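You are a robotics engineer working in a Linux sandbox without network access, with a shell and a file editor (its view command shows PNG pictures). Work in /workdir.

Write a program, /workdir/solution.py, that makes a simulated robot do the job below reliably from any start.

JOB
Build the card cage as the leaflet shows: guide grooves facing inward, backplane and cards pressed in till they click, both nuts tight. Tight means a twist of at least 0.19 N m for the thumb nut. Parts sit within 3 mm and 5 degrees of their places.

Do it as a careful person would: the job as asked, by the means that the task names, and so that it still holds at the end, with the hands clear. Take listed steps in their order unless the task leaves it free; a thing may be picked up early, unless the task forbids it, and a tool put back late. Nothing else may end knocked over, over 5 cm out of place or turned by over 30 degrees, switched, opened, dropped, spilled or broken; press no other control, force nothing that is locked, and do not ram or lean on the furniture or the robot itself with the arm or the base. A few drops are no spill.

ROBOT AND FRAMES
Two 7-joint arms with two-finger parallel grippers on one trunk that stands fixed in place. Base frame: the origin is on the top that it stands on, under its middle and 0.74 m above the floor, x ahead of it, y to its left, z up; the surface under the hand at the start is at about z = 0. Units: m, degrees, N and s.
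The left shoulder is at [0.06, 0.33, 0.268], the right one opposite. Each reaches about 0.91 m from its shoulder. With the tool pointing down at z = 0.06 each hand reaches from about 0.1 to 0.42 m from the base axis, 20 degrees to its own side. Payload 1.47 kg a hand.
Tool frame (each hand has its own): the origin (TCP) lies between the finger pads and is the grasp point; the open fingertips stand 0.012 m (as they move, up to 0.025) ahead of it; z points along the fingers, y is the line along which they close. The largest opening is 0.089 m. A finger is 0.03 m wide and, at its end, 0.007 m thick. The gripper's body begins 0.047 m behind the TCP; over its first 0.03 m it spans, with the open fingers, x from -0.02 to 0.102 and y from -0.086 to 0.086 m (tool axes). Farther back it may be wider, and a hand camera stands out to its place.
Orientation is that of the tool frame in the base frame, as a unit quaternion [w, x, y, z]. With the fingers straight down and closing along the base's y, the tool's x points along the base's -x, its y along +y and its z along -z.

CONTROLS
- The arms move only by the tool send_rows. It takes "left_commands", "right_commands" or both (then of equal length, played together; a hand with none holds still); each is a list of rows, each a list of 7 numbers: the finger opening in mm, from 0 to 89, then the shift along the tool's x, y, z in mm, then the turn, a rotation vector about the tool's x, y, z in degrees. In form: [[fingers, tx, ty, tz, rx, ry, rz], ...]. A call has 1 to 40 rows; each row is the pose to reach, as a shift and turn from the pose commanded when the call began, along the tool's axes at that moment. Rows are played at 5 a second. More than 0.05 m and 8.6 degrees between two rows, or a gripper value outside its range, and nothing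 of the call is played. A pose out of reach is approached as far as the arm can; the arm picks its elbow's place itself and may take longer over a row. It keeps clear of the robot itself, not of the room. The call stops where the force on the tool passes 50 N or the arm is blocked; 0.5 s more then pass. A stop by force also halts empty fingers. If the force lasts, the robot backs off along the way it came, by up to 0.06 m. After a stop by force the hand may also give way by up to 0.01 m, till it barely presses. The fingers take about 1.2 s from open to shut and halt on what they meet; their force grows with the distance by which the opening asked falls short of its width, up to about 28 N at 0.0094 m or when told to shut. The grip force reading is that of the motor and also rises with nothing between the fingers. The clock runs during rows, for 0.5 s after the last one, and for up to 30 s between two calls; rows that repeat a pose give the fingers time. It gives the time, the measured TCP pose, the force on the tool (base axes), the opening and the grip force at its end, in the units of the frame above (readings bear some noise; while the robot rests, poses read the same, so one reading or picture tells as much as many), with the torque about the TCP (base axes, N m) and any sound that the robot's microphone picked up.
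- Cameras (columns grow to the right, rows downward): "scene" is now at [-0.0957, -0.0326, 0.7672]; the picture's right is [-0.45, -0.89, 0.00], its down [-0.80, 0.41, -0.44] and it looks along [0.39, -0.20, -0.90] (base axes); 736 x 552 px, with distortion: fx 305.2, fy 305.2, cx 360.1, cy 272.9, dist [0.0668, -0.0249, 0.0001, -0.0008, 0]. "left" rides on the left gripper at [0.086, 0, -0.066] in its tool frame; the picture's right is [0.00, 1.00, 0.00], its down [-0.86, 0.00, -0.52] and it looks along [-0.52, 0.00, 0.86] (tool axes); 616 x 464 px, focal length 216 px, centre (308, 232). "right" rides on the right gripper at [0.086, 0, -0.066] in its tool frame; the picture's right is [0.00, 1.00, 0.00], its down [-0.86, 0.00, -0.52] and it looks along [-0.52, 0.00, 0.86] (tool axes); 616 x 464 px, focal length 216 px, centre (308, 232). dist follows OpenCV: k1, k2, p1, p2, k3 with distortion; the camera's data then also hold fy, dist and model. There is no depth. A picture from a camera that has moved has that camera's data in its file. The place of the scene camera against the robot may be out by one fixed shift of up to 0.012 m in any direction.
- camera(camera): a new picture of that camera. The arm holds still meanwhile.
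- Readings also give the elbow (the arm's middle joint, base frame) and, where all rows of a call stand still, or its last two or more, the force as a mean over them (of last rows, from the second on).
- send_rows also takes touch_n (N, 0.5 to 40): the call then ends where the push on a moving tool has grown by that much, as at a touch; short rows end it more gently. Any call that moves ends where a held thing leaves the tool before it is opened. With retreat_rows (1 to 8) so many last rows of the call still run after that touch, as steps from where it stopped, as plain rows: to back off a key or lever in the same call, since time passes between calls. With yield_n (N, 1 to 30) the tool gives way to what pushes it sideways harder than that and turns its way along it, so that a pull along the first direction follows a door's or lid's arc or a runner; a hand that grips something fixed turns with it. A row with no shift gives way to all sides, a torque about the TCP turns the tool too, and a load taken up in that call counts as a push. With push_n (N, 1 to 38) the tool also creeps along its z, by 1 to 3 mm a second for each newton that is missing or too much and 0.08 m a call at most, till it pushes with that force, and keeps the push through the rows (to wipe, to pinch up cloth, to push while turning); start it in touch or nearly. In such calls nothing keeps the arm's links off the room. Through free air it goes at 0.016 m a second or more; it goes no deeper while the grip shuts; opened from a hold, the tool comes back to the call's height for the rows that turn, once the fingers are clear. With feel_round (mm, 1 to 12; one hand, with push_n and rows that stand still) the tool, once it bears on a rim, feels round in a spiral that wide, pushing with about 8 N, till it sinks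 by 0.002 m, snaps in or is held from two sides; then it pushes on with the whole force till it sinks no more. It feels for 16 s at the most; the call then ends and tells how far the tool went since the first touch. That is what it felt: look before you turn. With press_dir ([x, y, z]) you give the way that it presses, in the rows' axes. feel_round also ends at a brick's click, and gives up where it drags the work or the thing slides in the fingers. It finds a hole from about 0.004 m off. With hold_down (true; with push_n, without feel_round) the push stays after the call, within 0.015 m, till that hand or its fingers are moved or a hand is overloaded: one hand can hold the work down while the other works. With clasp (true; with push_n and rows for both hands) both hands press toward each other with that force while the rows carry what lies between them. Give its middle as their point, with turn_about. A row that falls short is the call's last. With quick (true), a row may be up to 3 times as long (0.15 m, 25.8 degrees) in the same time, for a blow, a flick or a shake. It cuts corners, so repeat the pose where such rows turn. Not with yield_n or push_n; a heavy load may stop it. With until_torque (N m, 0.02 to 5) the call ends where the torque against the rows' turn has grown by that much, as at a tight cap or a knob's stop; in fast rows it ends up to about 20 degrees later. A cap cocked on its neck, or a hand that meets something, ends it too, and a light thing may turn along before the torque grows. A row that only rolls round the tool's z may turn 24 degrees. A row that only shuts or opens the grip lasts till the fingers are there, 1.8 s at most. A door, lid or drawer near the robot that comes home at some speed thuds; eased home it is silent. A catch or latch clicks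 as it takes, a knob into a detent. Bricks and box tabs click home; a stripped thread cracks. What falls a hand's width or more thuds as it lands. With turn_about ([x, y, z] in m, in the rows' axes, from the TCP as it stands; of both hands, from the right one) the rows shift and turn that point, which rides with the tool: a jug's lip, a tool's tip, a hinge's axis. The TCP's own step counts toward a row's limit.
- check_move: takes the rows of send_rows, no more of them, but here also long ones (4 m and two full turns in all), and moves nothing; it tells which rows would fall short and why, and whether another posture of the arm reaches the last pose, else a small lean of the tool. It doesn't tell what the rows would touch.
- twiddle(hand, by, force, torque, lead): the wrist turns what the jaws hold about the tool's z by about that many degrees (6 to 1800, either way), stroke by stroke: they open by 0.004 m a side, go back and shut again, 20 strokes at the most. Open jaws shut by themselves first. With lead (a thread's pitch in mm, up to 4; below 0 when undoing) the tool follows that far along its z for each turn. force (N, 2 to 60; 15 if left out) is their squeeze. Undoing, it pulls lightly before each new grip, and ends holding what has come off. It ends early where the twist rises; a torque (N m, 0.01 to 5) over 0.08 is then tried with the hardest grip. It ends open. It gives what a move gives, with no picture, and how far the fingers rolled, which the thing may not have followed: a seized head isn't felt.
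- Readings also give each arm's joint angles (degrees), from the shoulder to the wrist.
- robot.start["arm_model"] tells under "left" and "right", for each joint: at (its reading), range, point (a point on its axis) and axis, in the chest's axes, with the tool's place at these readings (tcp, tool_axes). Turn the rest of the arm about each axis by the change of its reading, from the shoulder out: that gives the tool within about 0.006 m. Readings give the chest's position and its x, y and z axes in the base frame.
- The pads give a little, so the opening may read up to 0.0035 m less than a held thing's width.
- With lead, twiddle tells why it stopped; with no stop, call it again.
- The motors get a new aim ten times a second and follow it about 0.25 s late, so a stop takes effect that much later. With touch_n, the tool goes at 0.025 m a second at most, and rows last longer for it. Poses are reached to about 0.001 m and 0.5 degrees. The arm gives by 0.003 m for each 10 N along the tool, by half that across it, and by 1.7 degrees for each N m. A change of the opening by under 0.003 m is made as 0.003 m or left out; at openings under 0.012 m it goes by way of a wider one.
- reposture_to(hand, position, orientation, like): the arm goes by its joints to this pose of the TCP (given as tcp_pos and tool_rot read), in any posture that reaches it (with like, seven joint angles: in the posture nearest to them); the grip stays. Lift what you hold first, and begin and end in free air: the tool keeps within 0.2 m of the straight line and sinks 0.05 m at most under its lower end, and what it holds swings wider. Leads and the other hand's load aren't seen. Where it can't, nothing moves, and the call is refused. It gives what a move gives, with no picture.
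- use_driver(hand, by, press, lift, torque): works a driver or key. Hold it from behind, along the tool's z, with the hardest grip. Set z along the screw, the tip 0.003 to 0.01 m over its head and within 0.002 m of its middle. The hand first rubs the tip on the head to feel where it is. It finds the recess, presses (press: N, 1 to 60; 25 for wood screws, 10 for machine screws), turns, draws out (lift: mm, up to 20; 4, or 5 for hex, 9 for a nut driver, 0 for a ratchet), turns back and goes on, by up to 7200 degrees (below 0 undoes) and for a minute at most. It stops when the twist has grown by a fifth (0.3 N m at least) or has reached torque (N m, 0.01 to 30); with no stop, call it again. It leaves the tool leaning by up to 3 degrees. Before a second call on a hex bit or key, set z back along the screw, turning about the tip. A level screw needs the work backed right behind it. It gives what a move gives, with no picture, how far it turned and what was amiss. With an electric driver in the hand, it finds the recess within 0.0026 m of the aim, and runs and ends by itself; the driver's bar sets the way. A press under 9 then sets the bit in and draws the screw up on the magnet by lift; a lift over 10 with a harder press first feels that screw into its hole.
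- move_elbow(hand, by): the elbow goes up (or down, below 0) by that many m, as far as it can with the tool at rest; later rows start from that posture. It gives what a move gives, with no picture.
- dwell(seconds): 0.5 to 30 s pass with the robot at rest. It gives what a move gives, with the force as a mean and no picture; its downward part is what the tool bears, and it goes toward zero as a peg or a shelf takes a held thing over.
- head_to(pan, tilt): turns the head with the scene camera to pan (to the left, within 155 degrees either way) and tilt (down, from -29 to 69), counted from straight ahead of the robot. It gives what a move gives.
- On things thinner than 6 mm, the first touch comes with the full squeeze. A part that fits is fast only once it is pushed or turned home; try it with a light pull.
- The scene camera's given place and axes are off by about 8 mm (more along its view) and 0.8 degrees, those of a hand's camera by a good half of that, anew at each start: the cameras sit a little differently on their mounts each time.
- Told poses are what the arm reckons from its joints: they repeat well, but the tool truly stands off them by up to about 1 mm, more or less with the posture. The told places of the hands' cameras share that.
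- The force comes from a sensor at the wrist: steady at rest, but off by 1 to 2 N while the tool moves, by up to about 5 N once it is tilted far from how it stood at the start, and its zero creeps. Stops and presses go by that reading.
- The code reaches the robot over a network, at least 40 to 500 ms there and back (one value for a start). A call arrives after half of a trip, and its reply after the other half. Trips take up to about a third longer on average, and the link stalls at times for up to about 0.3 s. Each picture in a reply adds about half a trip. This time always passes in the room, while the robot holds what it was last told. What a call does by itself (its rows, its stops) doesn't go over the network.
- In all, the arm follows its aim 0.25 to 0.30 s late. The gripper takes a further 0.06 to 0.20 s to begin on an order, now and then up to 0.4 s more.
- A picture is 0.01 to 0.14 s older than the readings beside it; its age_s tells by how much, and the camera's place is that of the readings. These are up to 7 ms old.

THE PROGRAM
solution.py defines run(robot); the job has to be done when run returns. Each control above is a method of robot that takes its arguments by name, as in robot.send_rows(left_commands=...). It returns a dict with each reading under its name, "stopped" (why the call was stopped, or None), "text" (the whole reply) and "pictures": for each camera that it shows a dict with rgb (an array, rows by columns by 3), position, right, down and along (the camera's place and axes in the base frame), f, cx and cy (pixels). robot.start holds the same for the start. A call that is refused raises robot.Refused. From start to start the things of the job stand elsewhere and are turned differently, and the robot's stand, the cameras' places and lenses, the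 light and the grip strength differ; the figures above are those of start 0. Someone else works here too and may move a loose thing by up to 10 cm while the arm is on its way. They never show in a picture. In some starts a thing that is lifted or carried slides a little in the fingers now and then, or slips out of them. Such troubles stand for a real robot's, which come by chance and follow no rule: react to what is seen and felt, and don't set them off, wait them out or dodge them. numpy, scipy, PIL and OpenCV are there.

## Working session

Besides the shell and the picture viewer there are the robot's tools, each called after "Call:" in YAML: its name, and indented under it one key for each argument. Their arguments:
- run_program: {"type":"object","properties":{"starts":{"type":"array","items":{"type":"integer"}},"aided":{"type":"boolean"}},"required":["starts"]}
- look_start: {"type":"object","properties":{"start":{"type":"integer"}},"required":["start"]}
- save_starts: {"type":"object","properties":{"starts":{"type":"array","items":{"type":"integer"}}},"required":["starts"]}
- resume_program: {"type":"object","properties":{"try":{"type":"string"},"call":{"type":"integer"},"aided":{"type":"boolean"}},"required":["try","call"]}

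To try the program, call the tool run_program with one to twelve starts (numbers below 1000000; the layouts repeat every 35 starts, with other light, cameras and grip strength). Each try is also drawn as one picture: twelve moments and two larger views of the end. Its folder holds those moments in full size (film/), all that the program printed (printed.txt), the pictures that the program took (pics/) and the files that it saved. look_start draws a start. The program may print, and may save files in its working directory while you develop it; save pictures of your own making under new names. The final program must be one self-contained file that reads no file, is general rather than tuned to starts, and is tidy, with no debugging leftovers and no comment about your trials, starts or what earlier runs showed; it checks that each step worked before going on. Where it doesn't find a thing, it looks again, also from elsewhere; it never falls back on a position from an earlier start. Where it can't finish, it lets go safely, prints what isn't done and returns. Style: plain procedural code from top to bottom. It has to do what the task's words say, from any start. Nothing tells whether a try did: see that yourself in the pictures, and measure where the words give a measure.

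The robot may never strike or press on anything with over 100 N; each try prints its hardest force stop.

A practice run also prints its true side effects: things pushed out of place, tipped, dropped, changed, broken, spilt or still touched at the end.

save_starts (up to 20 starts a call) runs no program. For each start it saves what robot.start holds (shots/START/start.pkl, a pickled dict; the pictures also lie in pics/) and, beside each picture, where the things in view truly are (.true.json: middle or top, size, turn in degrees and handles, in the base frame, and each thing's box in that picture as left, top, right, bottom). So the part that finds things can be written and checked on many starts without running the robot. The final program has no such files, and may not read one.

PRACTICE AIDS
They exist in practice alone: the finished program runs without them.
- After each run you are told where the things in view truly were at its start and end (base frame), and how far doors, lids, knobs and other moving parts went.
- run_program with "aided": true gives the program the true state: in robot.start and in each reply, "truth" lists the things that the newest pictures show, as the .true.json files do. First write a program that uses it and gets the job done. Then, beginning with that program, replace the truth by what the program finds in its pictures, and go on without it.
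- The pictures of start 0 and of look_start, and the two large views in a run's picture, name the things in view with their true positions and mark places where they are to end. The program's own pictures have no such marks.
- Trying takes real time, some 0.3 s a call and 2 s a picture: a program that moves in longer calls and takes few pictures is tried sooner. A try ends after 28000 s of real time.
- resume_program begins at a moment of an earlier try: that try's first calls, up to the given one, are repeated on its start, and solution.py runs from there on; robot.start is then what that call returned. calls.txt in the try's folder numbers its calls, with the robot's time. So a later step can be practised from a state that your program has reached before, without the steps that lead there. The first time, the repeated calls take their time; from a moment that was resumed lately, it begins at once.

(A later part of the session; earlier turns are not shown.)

```bash
cd /workdir && ls && ls dev src runs
```

```text
__pycache__
dev
mk.sh
pics
runs
shots
solution.py
src
start0
tools_common.py
dev:
D9.pkl
ex1.py
ex2.py
ex3.py
ex4.py
ex5.py
ex6.py
fit_cage.py
fit_rest.py
kin0.py
kin1.py
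lib0.py
lib1.py
mont.py
pfit.py
survey0.py
sweep.py
tap.py
vis0.py

runs:
003_start1
004_start0
005_start23
006_start9
007_start9
008_start9
009_start9
010_start0
010_start13
010_start14
010_start15
010_start17
010_start2
010_start23
010_start26
010_start30
010_start31
010_start6
010_start8

src:
a_geom.py
b_shape.py
c_arm.py
```

```bash
cd /workdir && cat src/a_geom.py src/b_shape.py src/c_arm.py
```

```text
import cv2
import numpy as np
from scipy.spatial.transform import Rotation

HANDS = ('left', 'right')


# ---------------------------------------------------------------- frames (mm, degrees, 4 x 4 poses)

def pose(x=0.0, y=0.0, z=0.0, rx=0.0, ry=0.0, rz=0.0):
    """The pose with this shift and this rotation vector."""
    T = np.eye(4)
    T[:3, :3] = cv2.Rodrigues(np.radians([rx, ry, rz], dtype=float))[0]
    T[:3, 3] = x, y, z
    return T


def twist(T):
    """Shift and rotation vector of a pose: the inverse of pose()."""
    return np.r_[T[:3, 3], np.degrees(Rotation.from_matrix(T[:3, :3]).as_rotvec())]


def inv(T):
    U = np.eye(4)
    U[:3, :3] = T[:3, :3].T
    U[:3, 3] = -T[:3, :3].T @ T[:3, 3]
    return U


def carry(T, points):
    return np.asarray(points, float) @ T[:3, :3].T + T[:3, 3]


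def moved(T, shift):
    """The pose shifted along the base axes."""
    U = T.copy()
    U[:3, 3] += shift
    return U


def wrap(angle):
    return (angle + 180.0) % 360.0 - 180.0


def yaw_of(T):
    return np.degrees(np.arctan2(T[1, 0] - T[0, 1], T[0, 0] + T[1, 1]))


def unit(v):
    return v / (np.linalg.norm(v, axis=-1, keepdims=True) + 1e-12)


def downward(x, y, z, heading, lean=0.0):
    """Tool pointing down, its camera looking toward the heading; lean swings the fingers toward it."""
    return pose(x, y, z, rz=heading) @ pose(ry=180.0 - lean)


# ---------------------------------------------------------------- shapes
# A shape is a list of edges, seen in pictures, and of boxes, which hide edges and must not be run into.
# An edge is (start, end, normal of its face, shade, radius): shade +1 or -1 tells that its face is the
# brighter or the darker side; with a radius it is one flank of a round rod about the line given.

def polygon(corners, shade=0):
    corners = np.array(corners, float)
    normal = unit(np.cross(corners, np.roll(corners, -1, 0)).sum(0))
    return [(a, b, normal, shade, 0.0) for a, b in zip(corners, np.roll(corners, -1, 0))]


def patch(axis, side, level, u0, u1, v0, v1, shade=0):
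    """A rectangle square to an axis and facing to one side of it."""
    corners = [np.roll([level, u, v], axis) for u, v in ((u0, v0), (u1, v0), (u1, v1), (u0, v1))]
    return polygon(corners[::side], shade)


def lid(x, y, z, width, depth, shade=0):
    return patch(2, 1, z, x - width / 2, x + width / 2, y - depth / 2, y + depth / 2, shade)


def disc(x, y, z, radius, shade=0, side=1):
    turns = np.linspace(0, 2 * np.pi, 17)[:-1]
    return polygon([(x + 1.02 * radius * np.cos(a), y + 1.02 * radius * np.sin(a), z) for a in turns][::side], shade)


def rod(x, y, z0, z1, radius, shade=0):
    return [(np.array([x, y, z0]), np.array([x, y, z1]), np.zeros(3), shade * s, radius * s) for s in (1, -1)]


def box(x, y, z0, z1, width, depth):
    return np.array([[x - width / 2, y - depth / 2, z0], [x + width / 2, y + depth / 2, z1]])


def outline(block, shade=0):
    """The edges of a box where they stand against the background."""
    edges = []
    for axis in range(3):
        u, v = (axis + 1) % 3, (axis + 2) % 3
        for side, level in ((-1, block[0, axis]), (1, block[1, axis])):
            for a, b, normal, _, _ in patch(axis, side, level, *block[:, u], *block[:, v]):
                edges.append((a, b, normal, shade, np.nan))
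    return edges


def shape(edges, boxes, step=2.5):
    """Samples the edges; returns the arrays that the picture fit works on."""
    rows = []
    for a, b, normal, shade, radius in edges:
        count = max(1, int(np.linalg.norm(b - a) / step + 0.37))
        for k in range(count):
            rows.append(np.r_[a + (b - a) * (k + 0.5) / count, unit(b - a), normal, shade, radius])
    rows = np.array(rows).reshape(-1, 11)
    return {'point': rows[:, :3], 'along': rows[:, 3:6], 'normal': rows[:, 6:9], 'shade': rows[:, 9],
            'radius': np.nan_to_num(rows[:, 10]), 'rim': np.isnan(rows[:, 10]), 'boxes': np.array(boxes, float).reshape(-1, 2, 3)}




# ---------------------------------------------------------------- the arms

SHOULDER = {'left': np.array([60.0, 330.0, 268.0]), 'right': np.array([60.0, -330.0, 268.0])}
MIRROR = {'left': np.array([-1, 1, -1, 1, -1, 1, -1]), 'right': np.ones(7)}
UPPER_ARM, FOREARM, WRIST = np.array([52.5, 0, 293]), np.array([-77.5, 0, 342.5]), np.array([-76, 0, 246.8])
JOINT_RANGE = np.array([[-150, -100, -100, 36, -85, -60, -160], [150, 115, 100, 178.5, 85, 150, 160]])


def turns(axis, angles):
    """Rotation matrices about the y (1) or z (2) axis; the angles are in radians."""
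    R = np.zeros(np.shape(angles) + (3, 3))
    u, v = (axis + 1) % 3, (axis + 2) % 3
    R[..., axis, axis] = 1
    R[..., u, u] = R[..., v, v] = np.cos(angles)
    R[..., v, u] = np.sin(angles)
    R[..., u, v] = -np.sin(angles)
    return R


def tool_at(hand, joints):
    q = np.radians(joints * MIRROR[hand])
    upper = turns(2, q[0]) @ turns(1, q[1]) @ turns(2, q[2])
    fore = upper @ turns(1, q[3])
    wrist = fore @ turns(2, q[4]) @ turns(1, q[5])
    T = np.eye(4)
    T[:3, :3] = wrist @ turns(2, q[6] + np.pi)
    T[:3, 3] = SHOULDER[hand] + upper @ UPPER_ARM + fore @ FOREARM + wrist @ WRIST
    return T


def postures(hand, T, rolls):
    """The joint angles that give the pose for each angle of the last joint, and how awkward each is."""
    wrist = T[:3, :3] @ turns(2, -np.radians(rolls) - np.pi)
    span = T[:3, 3] - wrist @ WRIST - SHOULDER[hand]
    a, b = np.linalg.norm(UPPER_ARM), np.linalg.norm(FOREARM)
    with np.errstate(invalid='ignore', divide='ignore'):
        q4 = np.arccos(((span ** 2).sum(1) - a * a - b * b) / (2 * a * b))
        q4 += np.arcsin(UPPER_ARM[0] / a) - np.arcsin(FOREARM[0] / b)
        bent = turns(1, -q4) @ UPPER_ARM + FOREARM
        seen = np.einsum('nij,ni->nj', wrist, span)
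        q5 = np.arcsin(-seen[:, 1] / bent[:, 0])
    q6 = np.arctan2(bent[:, 0] * np.cos(q5), bent[:, 2]) - np.arctan2(seen[:, 0], seen[:, 2])
    upper = wrist @ turns(1, -q6) @ turns(2, -q5) @ turns(1, -q4)
    side = np.where(upper[:, 2, 0] > 0, -1, 1)
    q1 = np.arctan2(side * upper[:, 1, 2], side * upper[:, 0, 2])
    q2 = side * np.arccos(np.clip(upper[:, 2, 2], -1, 1))
    q3 = np.arctan2(side * upper[:, 2, 1], -side * upper[:, 2, 0])
    q = np.c_[wrap(np.degrees(np.c_[q1, q2, q3, q4, q5, q6])), rolls]
    fine = ((q >= JOINT_RANGE[0]) & (q <= JOINT_RANGE[1])).all(1)
    return q * MIRROR[hand], np.where(fine, abs(q[:, 2]) + 0.5 * abs(q[:, 4]), np.inf)


def posture(hand, T):
    """The elbow-up posture that holds the tool at the pose, or None."""
    rolls = np.arange(JOINT_RANGE[0, 6], JOINT_RANGE[1, 6] + 1, 2.0)
    q, awkward = postures(hand, T, rolls)
    if np.isfinite(awkward.min()):
        q, awkward = postures(hand, T, rolls[awkward.argmin()] + np.linspace(-2, 2, 81))
    return q[awkward.argmin()] if awkward.min() < 70 else None


def bearing(hand, T):
    """Distance and direction of a pose from the arm's own column."""
    x, y = T[:2, 3] - SHOULDER[hand][:2]
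    return np.hypot(x, y), np.degrees(np.arctan2(y, x))


def upright(hand, distance, direction, height, roll=0.0):
    """Tool down at that distance and direction from the column; with no roll the camera looks at the column."""
    x, y = SHOULDER[hand][:2] + distance * np.array([np.cos(np.radians(direction)), np.sin(np.radians(direction))])
    return downward(x, y, height, direction + 180 + roll)


def fingertip(gap):
    """How far the fingertips stand ahead of the tool's origin."""
    return np.sqrt(55.0 ** 2 - (gap / 2 - 8.95) ** 2) - 30.04
```

```bash
cd /workdir && cat dev/vis0.py dev/pfit.py dev/tap.py dev/survey0.py dev/mont.py
```

```text
F, CENTRE = 216.1, np.array([307.5, 231.5])

def project(X):
    return X[..., :2] / np.maximum(X[..., 2:], 1.0) * F + CENTRE

def blocked(eye, points, boxes, grow):
    """Which sight lines from the eye to the points pass through a box."""
    if not len(boxes) or not len(points):
        return np.zeros(len(points), bool)
    ray = points - eye
    ray = np.where(abs(ray) < 1e-6, 1e-6, ray).astype(np.float32)
    near, far = 0.0, 1.0
    for k in range(3):
        a = (boxes[:, 0, k] - grow - eye[k]).astype(np.float32) / ray[:, k, None]
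        b = (boxes[:, 1, k] + grow - eye[k]).astype(np.float32) / ray[:, k, None]
        near, far = np.maximum(near, np.minimum(a, b)), np.minimum(far, np.maximum(a, b))
    return (near < far).any(1)

def visible(sh, Tco, mask=None, others=()):
    eye = inv(Tco)[:3, 3]
    sight = unit(eye - sh['point'])
    P = sh['point'] + sh['radius'][:, None] * unit(np.cross(sh['along'], sight))
    ok = ((sh['normal'] * sight).sum(1) > 0.1) | (sh['radius'] != 0)
    outward = np.cross(sh['along'], sh['normal'])
    ok &= ~sh['rim'] | ((outward * sight).sum(1) < 0.1)
    ok &= abs((sh['along'] * sight).sum(1)) < 0.97
    X = carry(Tco, P); uv = project(X)
    ok &= (X[:, 2] > 25) & (uv > 4).all(1) & (uv < [611, 459]).all(1)
    idx = np.flatnonzero(ok)
    if mask is not None:
        idx = idx[mask[uv[idx, 1].astype(int), uv[idx, 0].astype(int)] == 0]
    idx = idx[~blocked(eye, P[idx] + 1.5 * sight[idx], sh['boxes'], -0.2)]
    return idx, P[idx]

def sides(Tco, P, along):
    X = carry(Tco, P); uv = project(X)
    t = unit(project(X + along @ Tco[:3, :3].T) - uv)
    return X, uv, np.c_[t[:, 1], -t[:, 0]]

def find_edges(img, uv, n, shade, reach):
    """Offset along n (into the face) of the likeliest picture edge near each sample, and its strength."""
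    offs = np.arange(-2 * reach - 1.5, 2 * reach + 1.6, 0.5)
    prof = 0
    for s in (-0.7, 0.7):
        at = (uv[:, None] + s * np.c_[-n[:, 1], n[:, 0]][:, None] + offs[None, :, None] * n[:, None]).astype(np.float32)
        prof = prof + cv2.remap(img, at[..., 0], at[..., 1], cv2.INTER_CUBIC, borderMode=cv2.BORDER_REPLICATE) / 2
    g = prof[:, 2:] - prof[:, :-2]
    m = np.sqrt((g * g).mean(2))
    m = np.where(g.sum(2) * shade[:, None] < 0, 0, m)
    a, b, c = m[:, :-2], m[:, 1:-1], m[:, 2:]
    d = offs[2:-2] + 0.25 * (a - c) / np.minimum(a - 2 * b + c, -1e-3)
    merit = np.where((b >= a) & (b > c) & (b > 3), np.sqrt(b) * np.exp(-0.5 * (d / reach) ** 2), 0)
    k = merit.argmax(1); r = np.arange(len(k))
    return np.where(merit[r, k] > 0, d[r, k], 0), np.where(merit[r, k] > 0, b[r, k], 0)
import sys; sys.path.insert(0,'/workdir/dev')
from sweep import *
for f in ('src/a_geom','src/b_shape','dev/vis0'): exec(open(f'/workdir/{f}.py').read())
def gmask(v):
    m=np.zeros((464,616),np.uint8)
    if 'low' in v['name']: cv2.fillPoly(m,[np.array([[80,464],[130,390],[235,330],[270,250],[345,250],[380,330],[490,390],[540,464]])],1)
    else:
        pl=np.array([[0,464],[0,420],[110,350],[180,262],[215,262],[245,300],[240,395],[308,395],[308,464]]); cv2.fillPoly(m,[pl],1); cv2.fillPoly(m,[pl*[-1,1]+[616,0]],1)
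    return m
def pfit(V,make,par,poses,D,sched=(3,2,2,1.5,1,1,0.8,0.8),freeD=True,fixed=(),vsig=(0.3,0.3,0.3,0.05,0.05,0.05),psig=(5,5,0.5,0.05,0.05,3),verbose=True,freeF=False):
    """V views, make(par)->shape; poses: dict hand->pose; D: dict hand->mount correction (pose)"""
    names=[k for k in par if k not in fixed]; hands=sorted(poses); par0=dict(par)
    for v in V:
        v.setdefault('img',cv2.GaussianBlur(v['rgb'].astype(np.float32),(0,0),0.5)); v.setdefault('mask',gmask(v)); v.setdefault('e',np.zeros(6))
    p0={h:poses[h].copy() for h in hands}
    n=len(names); N=n+12*len(hands)+6*len(V)+1
    for reach in sched:
        sh=make(par); dsh=[]
        for k in names:
            s2=make({**par,k:par[k]+1e-3})
            if len(s2['point'])!=len(sh['point']): s2=make({**par,k:par[k]-1e-3}); dsh.append((-(s2['point']-sh['point'])*1e3,-(s2['radius']-sh['radius'])*1e3))
            else: dsh.append(((s2['point']-sh['point'])*1e3,(s2['radius']-sh['radius'])*1e3))
        H=np.zeros((N,N)); b=np.zeros(N); allr=[]
        for vi,v in enumerate(V):
            h=v['hand']; hi=hands.index(h); Tco=inv(v['T']@D[h]@pose(*v['e']))@poses[h]; v['Tco']=Tco
            idx,P=visible(sh,Tco,v['mask'])
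            if len(idx)==0: continue
            X,uv,nn=sides(Tco,P,sh['along'][idx]); d,st=find_edges(v['img'],uv,nn,sh['shade'][idx],reach)
            v['dbg']=(uv,nn,d,st)
            w=np.minimum(st/20,1)/(1+(d/(0.6*reach))**2)**2
            g=np.c_[nn*F/X[:,2:],-(nn*(uv-CENTRE)).sum(1)/X[:,2]]; go=g@Tco[:3,:3]
            side=unit(np.cross(sh['along'][idx],unit(inv(Tco)[:3,3]-P)))
            J=np.zeros((len(idx),N))
            for j,(dp,dr) in enumerate(dsh): J[:,j]=(go*(dp[idx]+dr[idx,None]*side)).sum(1)
            o=n+12*hi; J[:,o:o+6]=np.c_[go,np.radians(np.cross(P,go))]; Jc=-np.c_[g,np.radians(np.cross(X,g))]; J[:,o+6:o+12]=Jc
            o=n+12*len(hands)+6*vi; J[:,o:o+6]=Jc
            J[:,-1]=(nn*(uv-CENTRE)).sum(1)/F
            H+=J.T@(J*w[:,None]); b+=J.T@(w*d); allr.append(d[st>10])
        sig=np.r_[np.full(n,3.0),np.tile(np.r_[psig,np.array([5,5,5,.4,.4,.4]) if freeD else np.full(6,1e-4)],len(hands)),np.tile(vsig,len(V)),2 if freeF else 1e-4]
        cur=np.r_[[par[k]-par0[k] for k in names],np.concatenate([np.r_[twist(inv(p0[h])@poses[h]),twist(D[h])*freeD] for h in hands]),np.concatenate([v['e'] for v in V]),0]
        C=np.linalg.inv(H+np.diag(sig**-2.)); x=C@(b-cur/sig**2)
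        for j,k in enumerate(names): par[k]+=x[j]
        for hi,h in enumerate(hands):
            o=n+12*hi; poses[h]=poses[h]@pose(*x[o:o+6]); D[h]=D[h]@pose(*x[o+6:o+12])
        for vi,v in enumerate(V): o=n+12*len(hands)+6*vi; v['e']=v['e']+x[o:o+6]
    if verbose:
        print('median |r|',np.median(abs(np.concatenate(allr))).round(3),'dF',x[-1].round(2))
        print(' '.join(f'{k}={par[k]:.2f}({np.sqrt(C[j,j]):.2f})' for j,k in enumerate(names)))
        for h in hands: print(h,'pose',twist(poses[h]),'D',twist(D[h]))
        print('view err std',np.std([v['e'] for v in V],0))
def overlay(v,s=3,crop=None):
    uv,nn,d,st=v['dbg']; im=cv2.resize(v['rgb'][:,:,::-1],None,fx=s,fy=s,interpolation=cv2.INTER_CUBIC)
    for u,dd,t in zip(uv,d,st): cv2.circle(im,tuple(((u+0.5)*s*16-8).astype(int)),12,(0,255,0) if t>8 and abs(dd)<0.6 else (0,0,255),-1,cv2.LINE_AA,4)
    lo=np.maximum(uv.min(0)-8,0)*s; hi=(uv.max(0)+8)*s
    return im[int(lo[1]):int(hi[1]),int(lo[0]):int(hi[0])][::-1,::-1].copy()
def stack(rows):
    rs=[]
    for r in rows:
        H=max(i.shape[0] for i in r); rs.append(np.hstack([cv2.copyMakeBorder(i,0,H-i.shape[0]+3,0,3,0) for i in r]))
    W=max(i.shape[1] for i in rs); return np.vstack([cv2.copyMakeBorder(i,0,0,0,W-i.shape[1],0) for i in rs])


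# ================================================================ development tap (not part of the final program)
import pickle as _pickle, re as _re, traceback as _tb, time as _time
np.set_printoptions(precision=2, suppress=True, linewidth=200)
_LOG = open('log.txt', 'w')
def _log(*a):
    _LOG.write(' '.join(str(x) for x in a) + '\n'); _LOG.flush()
def _strip(r):
    d = {k: v for k, v in r.items() if k != 'pictures'}
    d['pictures'] = {c: {**{k: v for k, v in p.items() if k != 'rgb'}, 'png': cv2.imencode('.png', p['rgb'])[1]} for c, p in (r.get('pictures') or {}).items() if c != 'scene'}
    return d
class _Tap:
    def __init__(self, robot):
        self._r = robot; self.start = robot.start; self.Refused = robot.Refused; self.n = 0
        self.f = open('tape.pkl', 'wb'); _pickle.dump(('start', {}, _strip(robot.start)), self.f)
    def __getattr__(self, name):
        def f(**a):
            try:
                r = getattr(self._r, name)(**a)
            except self.Refused as e:
                _pickle.dump((name, a, str(e)), self.f); self.f.flush(); _log(f'  [{self.n}] {name} REFUSED', e); raise
            self.n += 1
            _pickle.dump((name, a, _strip(r)), self.f); self.f.flush()
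            h = a.get('hand') or a.get('camera') or ('left' if 'left_commands' in a else 'right')
            if h + '_tcp_pos' in r and name != 'check_move':
                x = ' | '.join(l for l in r['text'].split('\n') if not _re.match(r'(time_s|left_|right_|chest|head pan|left joints|right joints|stops so)', l))
                o = {k: v for k, v in a.items() if k in ('touch_n', 'by', 'torque', 'until_torque', 'push_n')}
                _log(f"  [{self.n}] {r['time_s']:.0f}s {name[:4]} {h[0]} {o or ''} p={np.array(r[h + '_tcp_pos']) * 1000} F={r[h + '_wrist_force']} M={r[h + '_moment']} g={r[h + '_finger_gap'] * 1000:.1f} {('STOP ' + r['stopped'][:90]) if r['stopped'] else ''} {x[:170]}")
            else:
                _log(f'  [{self.n}] {name} {h}', r['text'][:200] if name == 'check_move' else '')
            return r
        return f
_run = run
def run(robot):
    t = _time.process_time()
    try:
        _run(_Tap(robot))
    except Exception:
        _log(_tb.format_exc()); print(_tb.format_exc()[-600:])
    _log('cpu', _time.process_time() - t)
MOUNT = pose(86.45, 0, -66.1, ry=-31.147) @ pose(rz=90)
state = {}
def call(name, **a):
    r = getattr(state['robot'], name)(**a)
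    if name != 'camera': state['reply'] = r
    return r
def tool(hand):
    r = state['reply']; T = np.eye(4)
    T[:3, :3] = Rotation.from_quat(np.roll(r[hand + '_tool_rot'], -1)).as_matrix(); T[:3, 3] = np.array(r[hand + '_tcp_pos']) * 1000
    return T
def fly(hand, T):
    try:
        call('reposture_to', hand=hand, position=(T[:3, 3] / 1000).tolist(), orientation=np.roll(Rotation.from_matrix(T[:3, :3]).as_quat(), 1).tolist(), like=posture(hand, T).tolist())
    except state['robot'].Refused as e:
        print('refused', hand, twist(T).round(), e)
    if state['reply']['stopped']: print(state['reply']['stopped'])
def run(robot):
    state.update(robot=robot, reply=robot.start)
    side = {'left': 1, 'right': -1}
    for hand in HANDS:
        T = tool(hand)
        if T[2, 3] < 320:
            n = int(np.ceil((330 - T[2, 3]) / 45))
            call('send_rows', **{hand + '_commands': [[89, 0, 0, (T[2, 3] - 330) * (k + 1) / n, 0, 0, 0] for k in range(n)]})
    def park(hand):
        fly(hand, upright(hand, 210, bearing(hand, tool(hand))[1], 330)); fly(hand, upright(hand, 210, 105 * side[hand], 330)); fly(hand, upright(hand, 380, 105 * side[hand], 300))
    park('right')
    for hand in HANDS:
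        if hand == 'right': fly(hand, upright(hand, 210, 105 * side[hand], 330))
        fly(hand, upright(hand, 210, bearing(hand, tool(hand))[1] if hand == 'left' else -37 * side[hand], 330))
        for roll in range(-150, 151, 60):
            fly(hand, upright(hand, 300, -37 * side[hand], 330, roll)); call('camera', camera=hand)
        if hand == 'left': park(hand)
import sys,cv2,numpy as np
# mont.py out cols scale [rot] [crop=x0,y0,x1,y1] files...
a=sys.argv[1:]; out=a.pop(0); cols=int(a.pop(0)); sc=float(a.pop(0)); rot=False; crop=None
if a[0]=='rot': rot=True; a.pop(0)
if a[0].startswith('crop='): crop=[int(x) for x in a.pop(0)[5:].split(',')]
ims=[]
for f in a:
    im=cv2.imread(f)
    if crop: im=im[crop[1]:crop[3],crop[0]:crop[2]]
    if rot: im=im[::-1,::-1]
    im=cv2.resize(im,None,fx=sc,fy=sc,interpolation=cv2.INTER_CUBIC if sc>=1 else cv2.INTER_AREA)
    cv2.putText(im,f.split('/')[-1][:-4],(5,18),0,0.55,(0,0,255),1); ims.append(im)
H=max(i.shape[0] for i in ims); W=max(i.shape[1] for i in ims)
ims=[cv2.copyMakeBorder(i,0,H-i.shape[0],0,W-i.shape[1],0) for i in ims]
while len(ims)%cols: ims.append(np.zeros_like(ims[0]))
cv2.imwrite(out,np.vstack([np.hstack(ims[i:i+cols]) for i in range(0,len(ims),cols)]))
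```

```bash
cd /workdir && cat dev/fit_cage.py dev/fit_rest.py dev/sweep.py tools_common.py mk.sh; cat dev/lib1.py
```

```text
from pfit import *
R='/workdir/runs/006_start9/'
V=[load(f) for f in sorted(glob.glob(R+'v_?_spin*.pkl')+glob.glob(R+'v_l_cage*.pkl'))]
par=dict(dz=11,dr=4,d1x=40,d1y=28,d2x=84,d2y=20,sx1=20,sx2=60,sy=52,sz=27,sw=20,sd=18,hw=15,hd=13,hz=25.3,floor=6,wx=112,wo=115,wy=67.6,wz=83,v0=-50,vp=10,vw=4,vz0=28,vz1=68,px=104,py=30,pw=14,pd=14,pz=101,tx=104,ty=30,tr=3,tz=128,mw=18,my=-64.5)
def make(p):
    p=type('P',(),p); E=[];B=[box(0,0,0,p.floor,2*p.wo,2*p.wy)]
    for x,y in [(0,0),(p.d2x,p.d2y),(-p.d2x,p.d2y)]+[(a*p.d1x,b*p.d1y) for a in (1,-1) for b in (1,-1)]: E+=disc(x,y,p.dz,p.dr,1)
    for x in (-p.sx2,-p.sx1,p.sx1,p.sx2):
        for y in (-p.sy,p.sy):
            E+=lid(x,y,p.sz,p.sw,p.sd,1)+lid(x,y,p.hz,p.hw,p.hd,-1); B.append(box(x,y,p.floor,p.hz-0.5,p.sw,p.sd))
    for s in (1,-1):
        w=box(s*(p.wx+p.wo)/2,0,0,p.wz,p.wo-p.wx,2*p.wy); E+=outline(w); B.append(w)
        for k in range(7):
            y=p.v0+k*p.vp
            E+=patch(0,-s,s*p.wx,y-p.vw/2,y+p.vw/2,p.vz0,p.vz1,-1)+patch(0,s,s*p.wo,y-p.vw/2,y+p.vw/2,p.vz0,p.vz1,-1)
        b=box(s*p.px,p.py,p.floor,p.pz,p.pw,p.pd); B.append(b); E+=lid(s*p.px,p.py,p.pz,p.pw,p.pd)+[e for e in outline(box(s*p.px,p.py,p.wz,p.pz,p.pw,p.pd)) if e[0][2]!=e[1][2]]
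        E+=rod(s*p.tx,p.ty,p.pz+4,p.tz-3,p.tr,1)+disc(s*p.tx,p.ty,p.tz,p.tr-0.6,1); B.append(box(s*p.tx,p.ty,p.pz,p.tz-1,4,4))
    E+=[e for e in outline(B[0]) if abs(e[0][0]-e[1][0])>100 and e[0][2]>1]
    return shape(E,B)
if __name__=='__main__':
    D={h:pose(*x) for h,x in pickle.load(open('/tmp/D.pkl','rb')).items()}
    poses={h:pose(374,145,0,rz=-101)@pose(1.1,-0.8,0,rz=0.25) for h in 'lr'}
    pfit(V,make,par,poses,D,fixed=("mw","my","vz0"),psig=(5,5,1,0.05,0.05,3),freeF=True)
    pickle.dump(D,open('/workdir/dev/D9.pkl','wb'))
    n={v['name']:v for v in V}
    cv2.imwrite('/workdir/pics/a.png',stack([[overlay(n['l_cagelow0'],2),overlay(n['l_cage7'],2)],[overlay(n['r_spin2'],2.5),overlay(n['l_spin3'],2.5)]]))
from pfit import *
R='/workdir/runs/006_start9/'
D=pickle.load(open('/workdir/dev/D9.pkl','rb'))
def L(p): return [load(f) for f in sorted(glob.glob(R+p))]
def bp(p):
    p=type('P',(),p); b=box(0,0,0,p.t,p.L,p.W); E=outline(b,-1); B=[b]
    for x,y,l in zip((-p.x2,-p.x1,p.x1,p.x2),(p.y0,p.y1,p.y2,p.y3),(p.l0,p.l1,p.l2,p.l3)):
        c=box(x,y,p.t,p.h,p.cw,l); B.append(c); E+=outline(c,1)+lid(x,y,p.sz,p.sw,l-p.sl,-1)
    for k in range(4): E+=lid(p.mx+40*k,p.my,p.t,p.mw,p.ml)
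    for s in (1,-1): E+=disc(s*p.hx,p.hy,p.t,p.hr)
    return shape(E,B)
V=L('v_l_bp*.pkl'); print('backplane')
pfit(V,bp,dict(t=1.6,L=184,W=78,x1=20,x2=60,y0=-16,y1=-6,y2=8,y3=18,h=15,cw=12,l0=39,l1=34,l2=36,l3=30,sz=13.6,sw=2.6,sl=7,mx=-48,my=-34,mw=7,ml=7,hx=84,hy=-20,hr=3),{'l':pose(278,569,0.5,rz=-154)},dict(D),freeD=False,fixed=('t',),psig=(5,5,1,.1,.1,3))
o1=overlay(V[1],2)
def gd(p):
    p=type('P',(),p); b=box(0,0,0,p.t,p.L,p.W); E=outline(b,-1); B=[b]
    for x in (-p.x2,-p.x1,p.x1,p.x2):
        for s in (1,-1):
            c=box(x,s*p.y,p.sz,p.h,p.w,p.d); B+=[c,box(x,s*p.y,p.t,p.sz,20,18)]; E+=outline(c,1)
    for s in (1,-1): E+=disc(s*p.hx,0,p.hz,p.hr,1)
    return shape(E,B)
V=L('v_l_guide*.pkl'); print('guides')
pfit(V,gd,dict(t=4,L=186,W=78,x1=20,x2=60,y=26,sz=17,h=92,w=14,d=12,hx=88,hz=4.5,hr=3),{'l':pose(374,394,0.5,rz=-90)},dict(D),freeD=False,fixed=('t',),psig=(5,5,1,.1,.1,3))
o2=overlay(V[6],2)
def cd(p):
    p=type('P',(),p); b=box(0,0,0,p.t,p.L,p.W); E=outline(b,-1); B=[b]
    for x in (-p.x2,-p.x1,p.x1,p.x2):
        pl=box(x,0,p.pz0,p.pz,p.pw,p.pl); hd=box(x,p.hy,p.pz,p.h,p.hw,p.hl); bd=box(x,0,26,p.pz0,1.6,p.bl); wl=box(x,0,4,p.wz,p.ww,p.wl)
        B+=[pl,hd,bd,wl]; E+=outline(pl)+outline(hd)+lid(x,p.my,p.pz,p.mw,p.ml)+[e for e in outline(bd) if e[0][2]!=e[1][2]]+outline(wl,-1)
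    for s in (1,-1): E+=disc(s*p.hx,0,p.hz,p.hr,1)
    return shape(E,B)
V=L('v_r_card*.pkl'); print('cards')
pfit(V,cd,dict(t=4,L=208,W=116,x1=22,x2=66,pz0=80.5,pz=83,pw=20,pl=108,hy=0,h=101,hw=12,hl=34,bl=100,wz=26,ww=9,wl=108,my=-40,mw=14,ml=16,hx=97,hz=4.5,hr=3),{'r':pose(345,-100,0,rz=-90)},dict(D),freeD=False,fixed=('t',),psig=(5,5,1,.1,.1,3),sched=(4,3,3,2,2,1.5,1,1,.8))
o3=overlay(V[8],2)
def nut(p):
    p=type('P',(),p); return shape(disc(0,0,p.h,p.r)+disc(0,0,p.h,p.hr,-1)+rod(0,0,1,p.h-1,p.r),[],1.5)
V=L('v_r_nut*.pkl'); print('nut')
pfit(V,nut,dict(h=14,r=12.3,hr=3),{'r':pose(307,-319,0)},dict(D),freeD=False,psig=(5,5,.2,.1,.1,.1))
o4=overlay(V[1],4)
def bar(p):
    p=type('P',(),p); b=box(0,0,0,p.h,p.L,p.W); return shape(outline(b,-1)+disc(p.hx,0,p.h,p.hr)+disc(-p.hx,0,p.h,p.hr),[b])
V=L('v_r_bar*.pkl'); print('bar')
pfit(V,bar,dict(h=12,L=228,W=16,hx=104,hr=4),{'r':pose(111,-35,0,rz=-88)},dict(D),freeD=False,psig=(5,5,.2,.1,.1,3))
o5=overlay(V[0],2)
cv2.imwrite('/workdir/pics/a.png',stack([[o1,o2],[o3,o4],[o5,overlay(V[3],1.5)]]))
import pickle,glob,numpy as np,cv2
from scipy.spatial.transform import Rotation as Rot
np.set_printoptions(precision=2,suppress=True,linewidth=170)
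def load(f):
    d=pickle.load(open(f,'rb'))
    T=np.eye(4); T[:3,:3]=Rot.from_matrix(np.array([d['right'],d['down'],d['along']]).T).as_matrix(); T[:3,3]=np.array(d['position'])*1000
    n=f.split('v_')[-1][:-4]
    return dict(rgb=d['rgb'],T=T,f=d['f'],name=n,hand=n[0],tcp=d['tcp'])
def se3(x):
    T=np.eye(4); T[:3,:3]=Rot.from_rotvec(np.radians(x[3:])).as_matrix(); T[:3,3]=x[:3]; return T
def proj(Tco,P,f=216.1):
    Q=P@Tco[:3,:3].T+Tco[:3,3]; return Q[...,:2]/Q[...,2:]*f+[307.5,231.5]
def rect(v,Tco,axis,val,ur,vr,s):
    u=np.arange(ur[0],ur[1],1/s); w=np.arange(vr[1],vr[0],-1/s); U,W=np.meshgrid(u,w)
    P={2:(U,W,U*0+val),1:(U,U*0+val,W),0:(U*0+val,U,W)}[axis]
    uv=proj(Tco,np.stack(P,-1)).astype(np.float32)
    return cv2.remap(v['rgb'],uv[...,0],uv[...,1],cv2.INTER_CUBIC)[:,:,::-1].copy()
def grid(im,ur,vr,s,step=10,name=''):
    for u in range(int(np.ceil(ur[0]/step))*step,int(ur[1]),step):
        x=int(round((u-ur[0])*s)); cv2.line(im,(x,0),(x,8),(0,0,255)); cv2.putText(im,str(u),(x-8,20),0,0.35,(0,0,255))
        for w in range(int(np.ceil(vr[0]/step))*step,int(vr[1]),step): cv2.circle(im,(x,int(round((vr[1]-w)*s))),1,(0,0,255),-1)
    for w in range(int(np.ceil(vr[0]/step))*step,int(vr[1]),step):
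        y=int(round((vr[1]-w)*s)); cv2.putText(im,str(w),(2,y+4),0,0.35,(0,0,255))
    cv2.putText(im,name,(30,im.shape[0]-6),0,0.5,(0,255,255))
    return im
import json,pickle,glob,numpy as np
def things(s):
    out={}
    for c in ['scene','left','right']:
        for t in json.load(open(f'shots/{s}/pics/000_{c}.true.json'))['things']:
            out[(t['name'],tuple(t['centre']))]=t
    return list(out.values())
#!/bin/bash
# mk.sh exN : experiment program
cat src/a_geom.py > solution.py; echo "from scipy.spatial.transform import Rotation as Rot" >> solution.py; sed -n '1,/^def repost/p' dev/kin1.py | head -n -1 >> solution.py; cat dev/lib1.py dev/$1.py >> solution.py; python3 -m py_compile solution.py
import builtins, pickle, re
LOG = open('log.txt', 'w')
def log(*a): builtins.print(*a, file=LOG, flush=True)
np.set_printoptions(precision=2, suppress=True, linewidth=170)
MOUNT = np.array([[0, -0.85585, -0.51723, 86.45], [1, 0, 0, 0], [0, -0.51723, 0.85585, -66.1], [0, 0, 0, 1]])
MOUNT[:3, :3] = Rotation.from_matrix(MOUNT[:3, :3]).as_matrix()
W = {}
def told(h):
    r = W['last']; q = r[h + '_tool_rot']; T = np.eye(4)
    T[:3, :3] = Rotation.from_quat(np.roll(q, -1)).as_matrix(); T[:3, 3] = np.array(r[h + '_tcp_pos']) * 1000 + W['off'][h]
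    return T
def begin(robot):
    W.update(robot=robot, last=robot.start, off={h: np.zeros(3) for h in HANDS}, gap={h: min(89, robot.start[h + '_finger_gap'] * 1000) for h in HANDS}, n=0)
    W['aim'] = {h: told(h) for h in HANDS}
def extra(r):
    return ' | '.join(l for l in r['text'].split('\n') if not re.match(r'(time_s|left_|right_|chest|head pan|left joints|right joints)', l))
def report(h, name):
    r = W['last']; T = told(h)
    log(f"{name}: t={r['time_s']} p={T[:3,3]} d={twist(inv(W['aim'][h]) @ T)} F={r[h+'_wrist_force']} M={r[h+'_moment']} gap={r[h+'_finger_gap']*1000:.1f} gf={r[h+'_grip_force']} stop={r['stopped']} :: {extra(r)}")
def move(h, *targets, gap=None, step=40.0, turn=8.0, name='move', **kw):
    gap = W['gap'][h] if gap is None else gap
    W['gap'][h] = gap
    path = [W['aim'][h]]
    for T in targets or [W['aim'][h]]:
        A = path[-1]; d = twist(inv(A) @ T)
        n = int(max(1, np.ceil(np.linalg.norm(d[:3]) / step), np.ceil(np.linalg.norm(d[3:]) / turn)))
        path += [A @ pose(*d * k / n) for k in range(1, n + 1)]
    for k in range(1, len(path), 40):
        part = path[k:k + 40]
        r = W['last'] = W['robot'].send_rows(**{h + '_commands': [[float(gap), *map(float, twist(inv(W['aim'][h]) @ T))] for T in part]}, **kw)
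        W['aim'][h] = part[-1]
        if name: report(h, name)
        if r['stopped'] or 'push_n' in kw:
            W['aim'][h] = told(h)
            break
    return r
def fly(h, T):
    q = planar(h, T[:3, 3] / 1000, T[:3, :3])
    W['last'] = W['robot'].reposture_to(hand=h, position=list((T[:3, 3] - W['off'][h]) / 1000), orientation=R_quat(T[:3, :3]), like=[float(x) for x in q])
    W['aim'][h] = T; report(h, f'fly q7={q[6]:.0f}')
def look(h, name, sync=True):
    pic = W['robot'].camera(camera=h)['pictures'][h]
    d = dict(pic); d['tcp'] = None
    if h != 'scene':
        T = np.eye(4); T[:3, :3] = Rotation.from_matrix(np.array([pic['right'], pic['down'], pic['along']]).T).as_matrix(); T[:3, 3] = np.array(pic['position']) * 1000
        if sync:
            W['off'][h] = W['off'][h] + (T @ inv(MOUNT))[:3, 3] - told(h)[:3, 3]
            log('  sync', name, twist(inv(W['aim'][h]) @ T @ inv(MOUNT)), 'off', W['off'][h])
            W['aim'][h] = T @ inv(MOUNT)
    pickle.dump(d, open(f'v_{h[0]}_{name}.pkl', 'wb')); cv2.imwrite(f'v_{h[0]}_{name}.png', pic['rgb'][:, :, ::-1])
def up(T, z):
    U = T.copy(); U[2, 3] = z; return U
def q7(h, T):
    q = planar(h, T[:3, 3] / 1000, T[:3, :3]); return 999 if q is None else abs(q[6])
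def best(h, A, B, grips):
    return min(grips, key=lambda G: max(q7(h, A @ G), q7(h, B @ G)))
def carry_to(h, T, top):
    move(h, up(W['aim'][h], top), name='lift'); fly(h, up(T, top))
def feel(h, T, z0, z1, step, limit, name):
    for z in np.arange(z0, z1 - 1e-6, -step):
        r = move(h, up(T, z), up(T, z), name=f'{name} z={z:.1f}')
        if r[h + '_wrist_force'][2] > limit or r['stopped']: break
```

```bash
cd /workdir && ls runs/010_start0 runs/010_start0/pics | head -50; python3 dev/mont.py /tmp/m.png 3 1 rot $(ls runs/010_start0/pics/*.png | grep -v scene | tail -12 | head -6)
```

```text
runs/010_start0:
calls.txt
film
film.png
log.txt
pics
printed.txt
solution.py
tape.pkl

runs/010_start0/pics:
000_left.json
000_left.png
000_right.json
000_right.png
000_scene.json
000_scene.png
010_left.json
010_left.png
013_left.json
013_left.png
015_left.json
015_left.png
017_left.json
017_left.png
020_left.json
020_left.png
022_left.json
022_left.png
032_right.json
032_right.png
035_right.json
035_right.png
037_right.json
037_right.png
039_right.json
039_right.png
042_right.json
042_right.png
044_right.json
044_right.png
```

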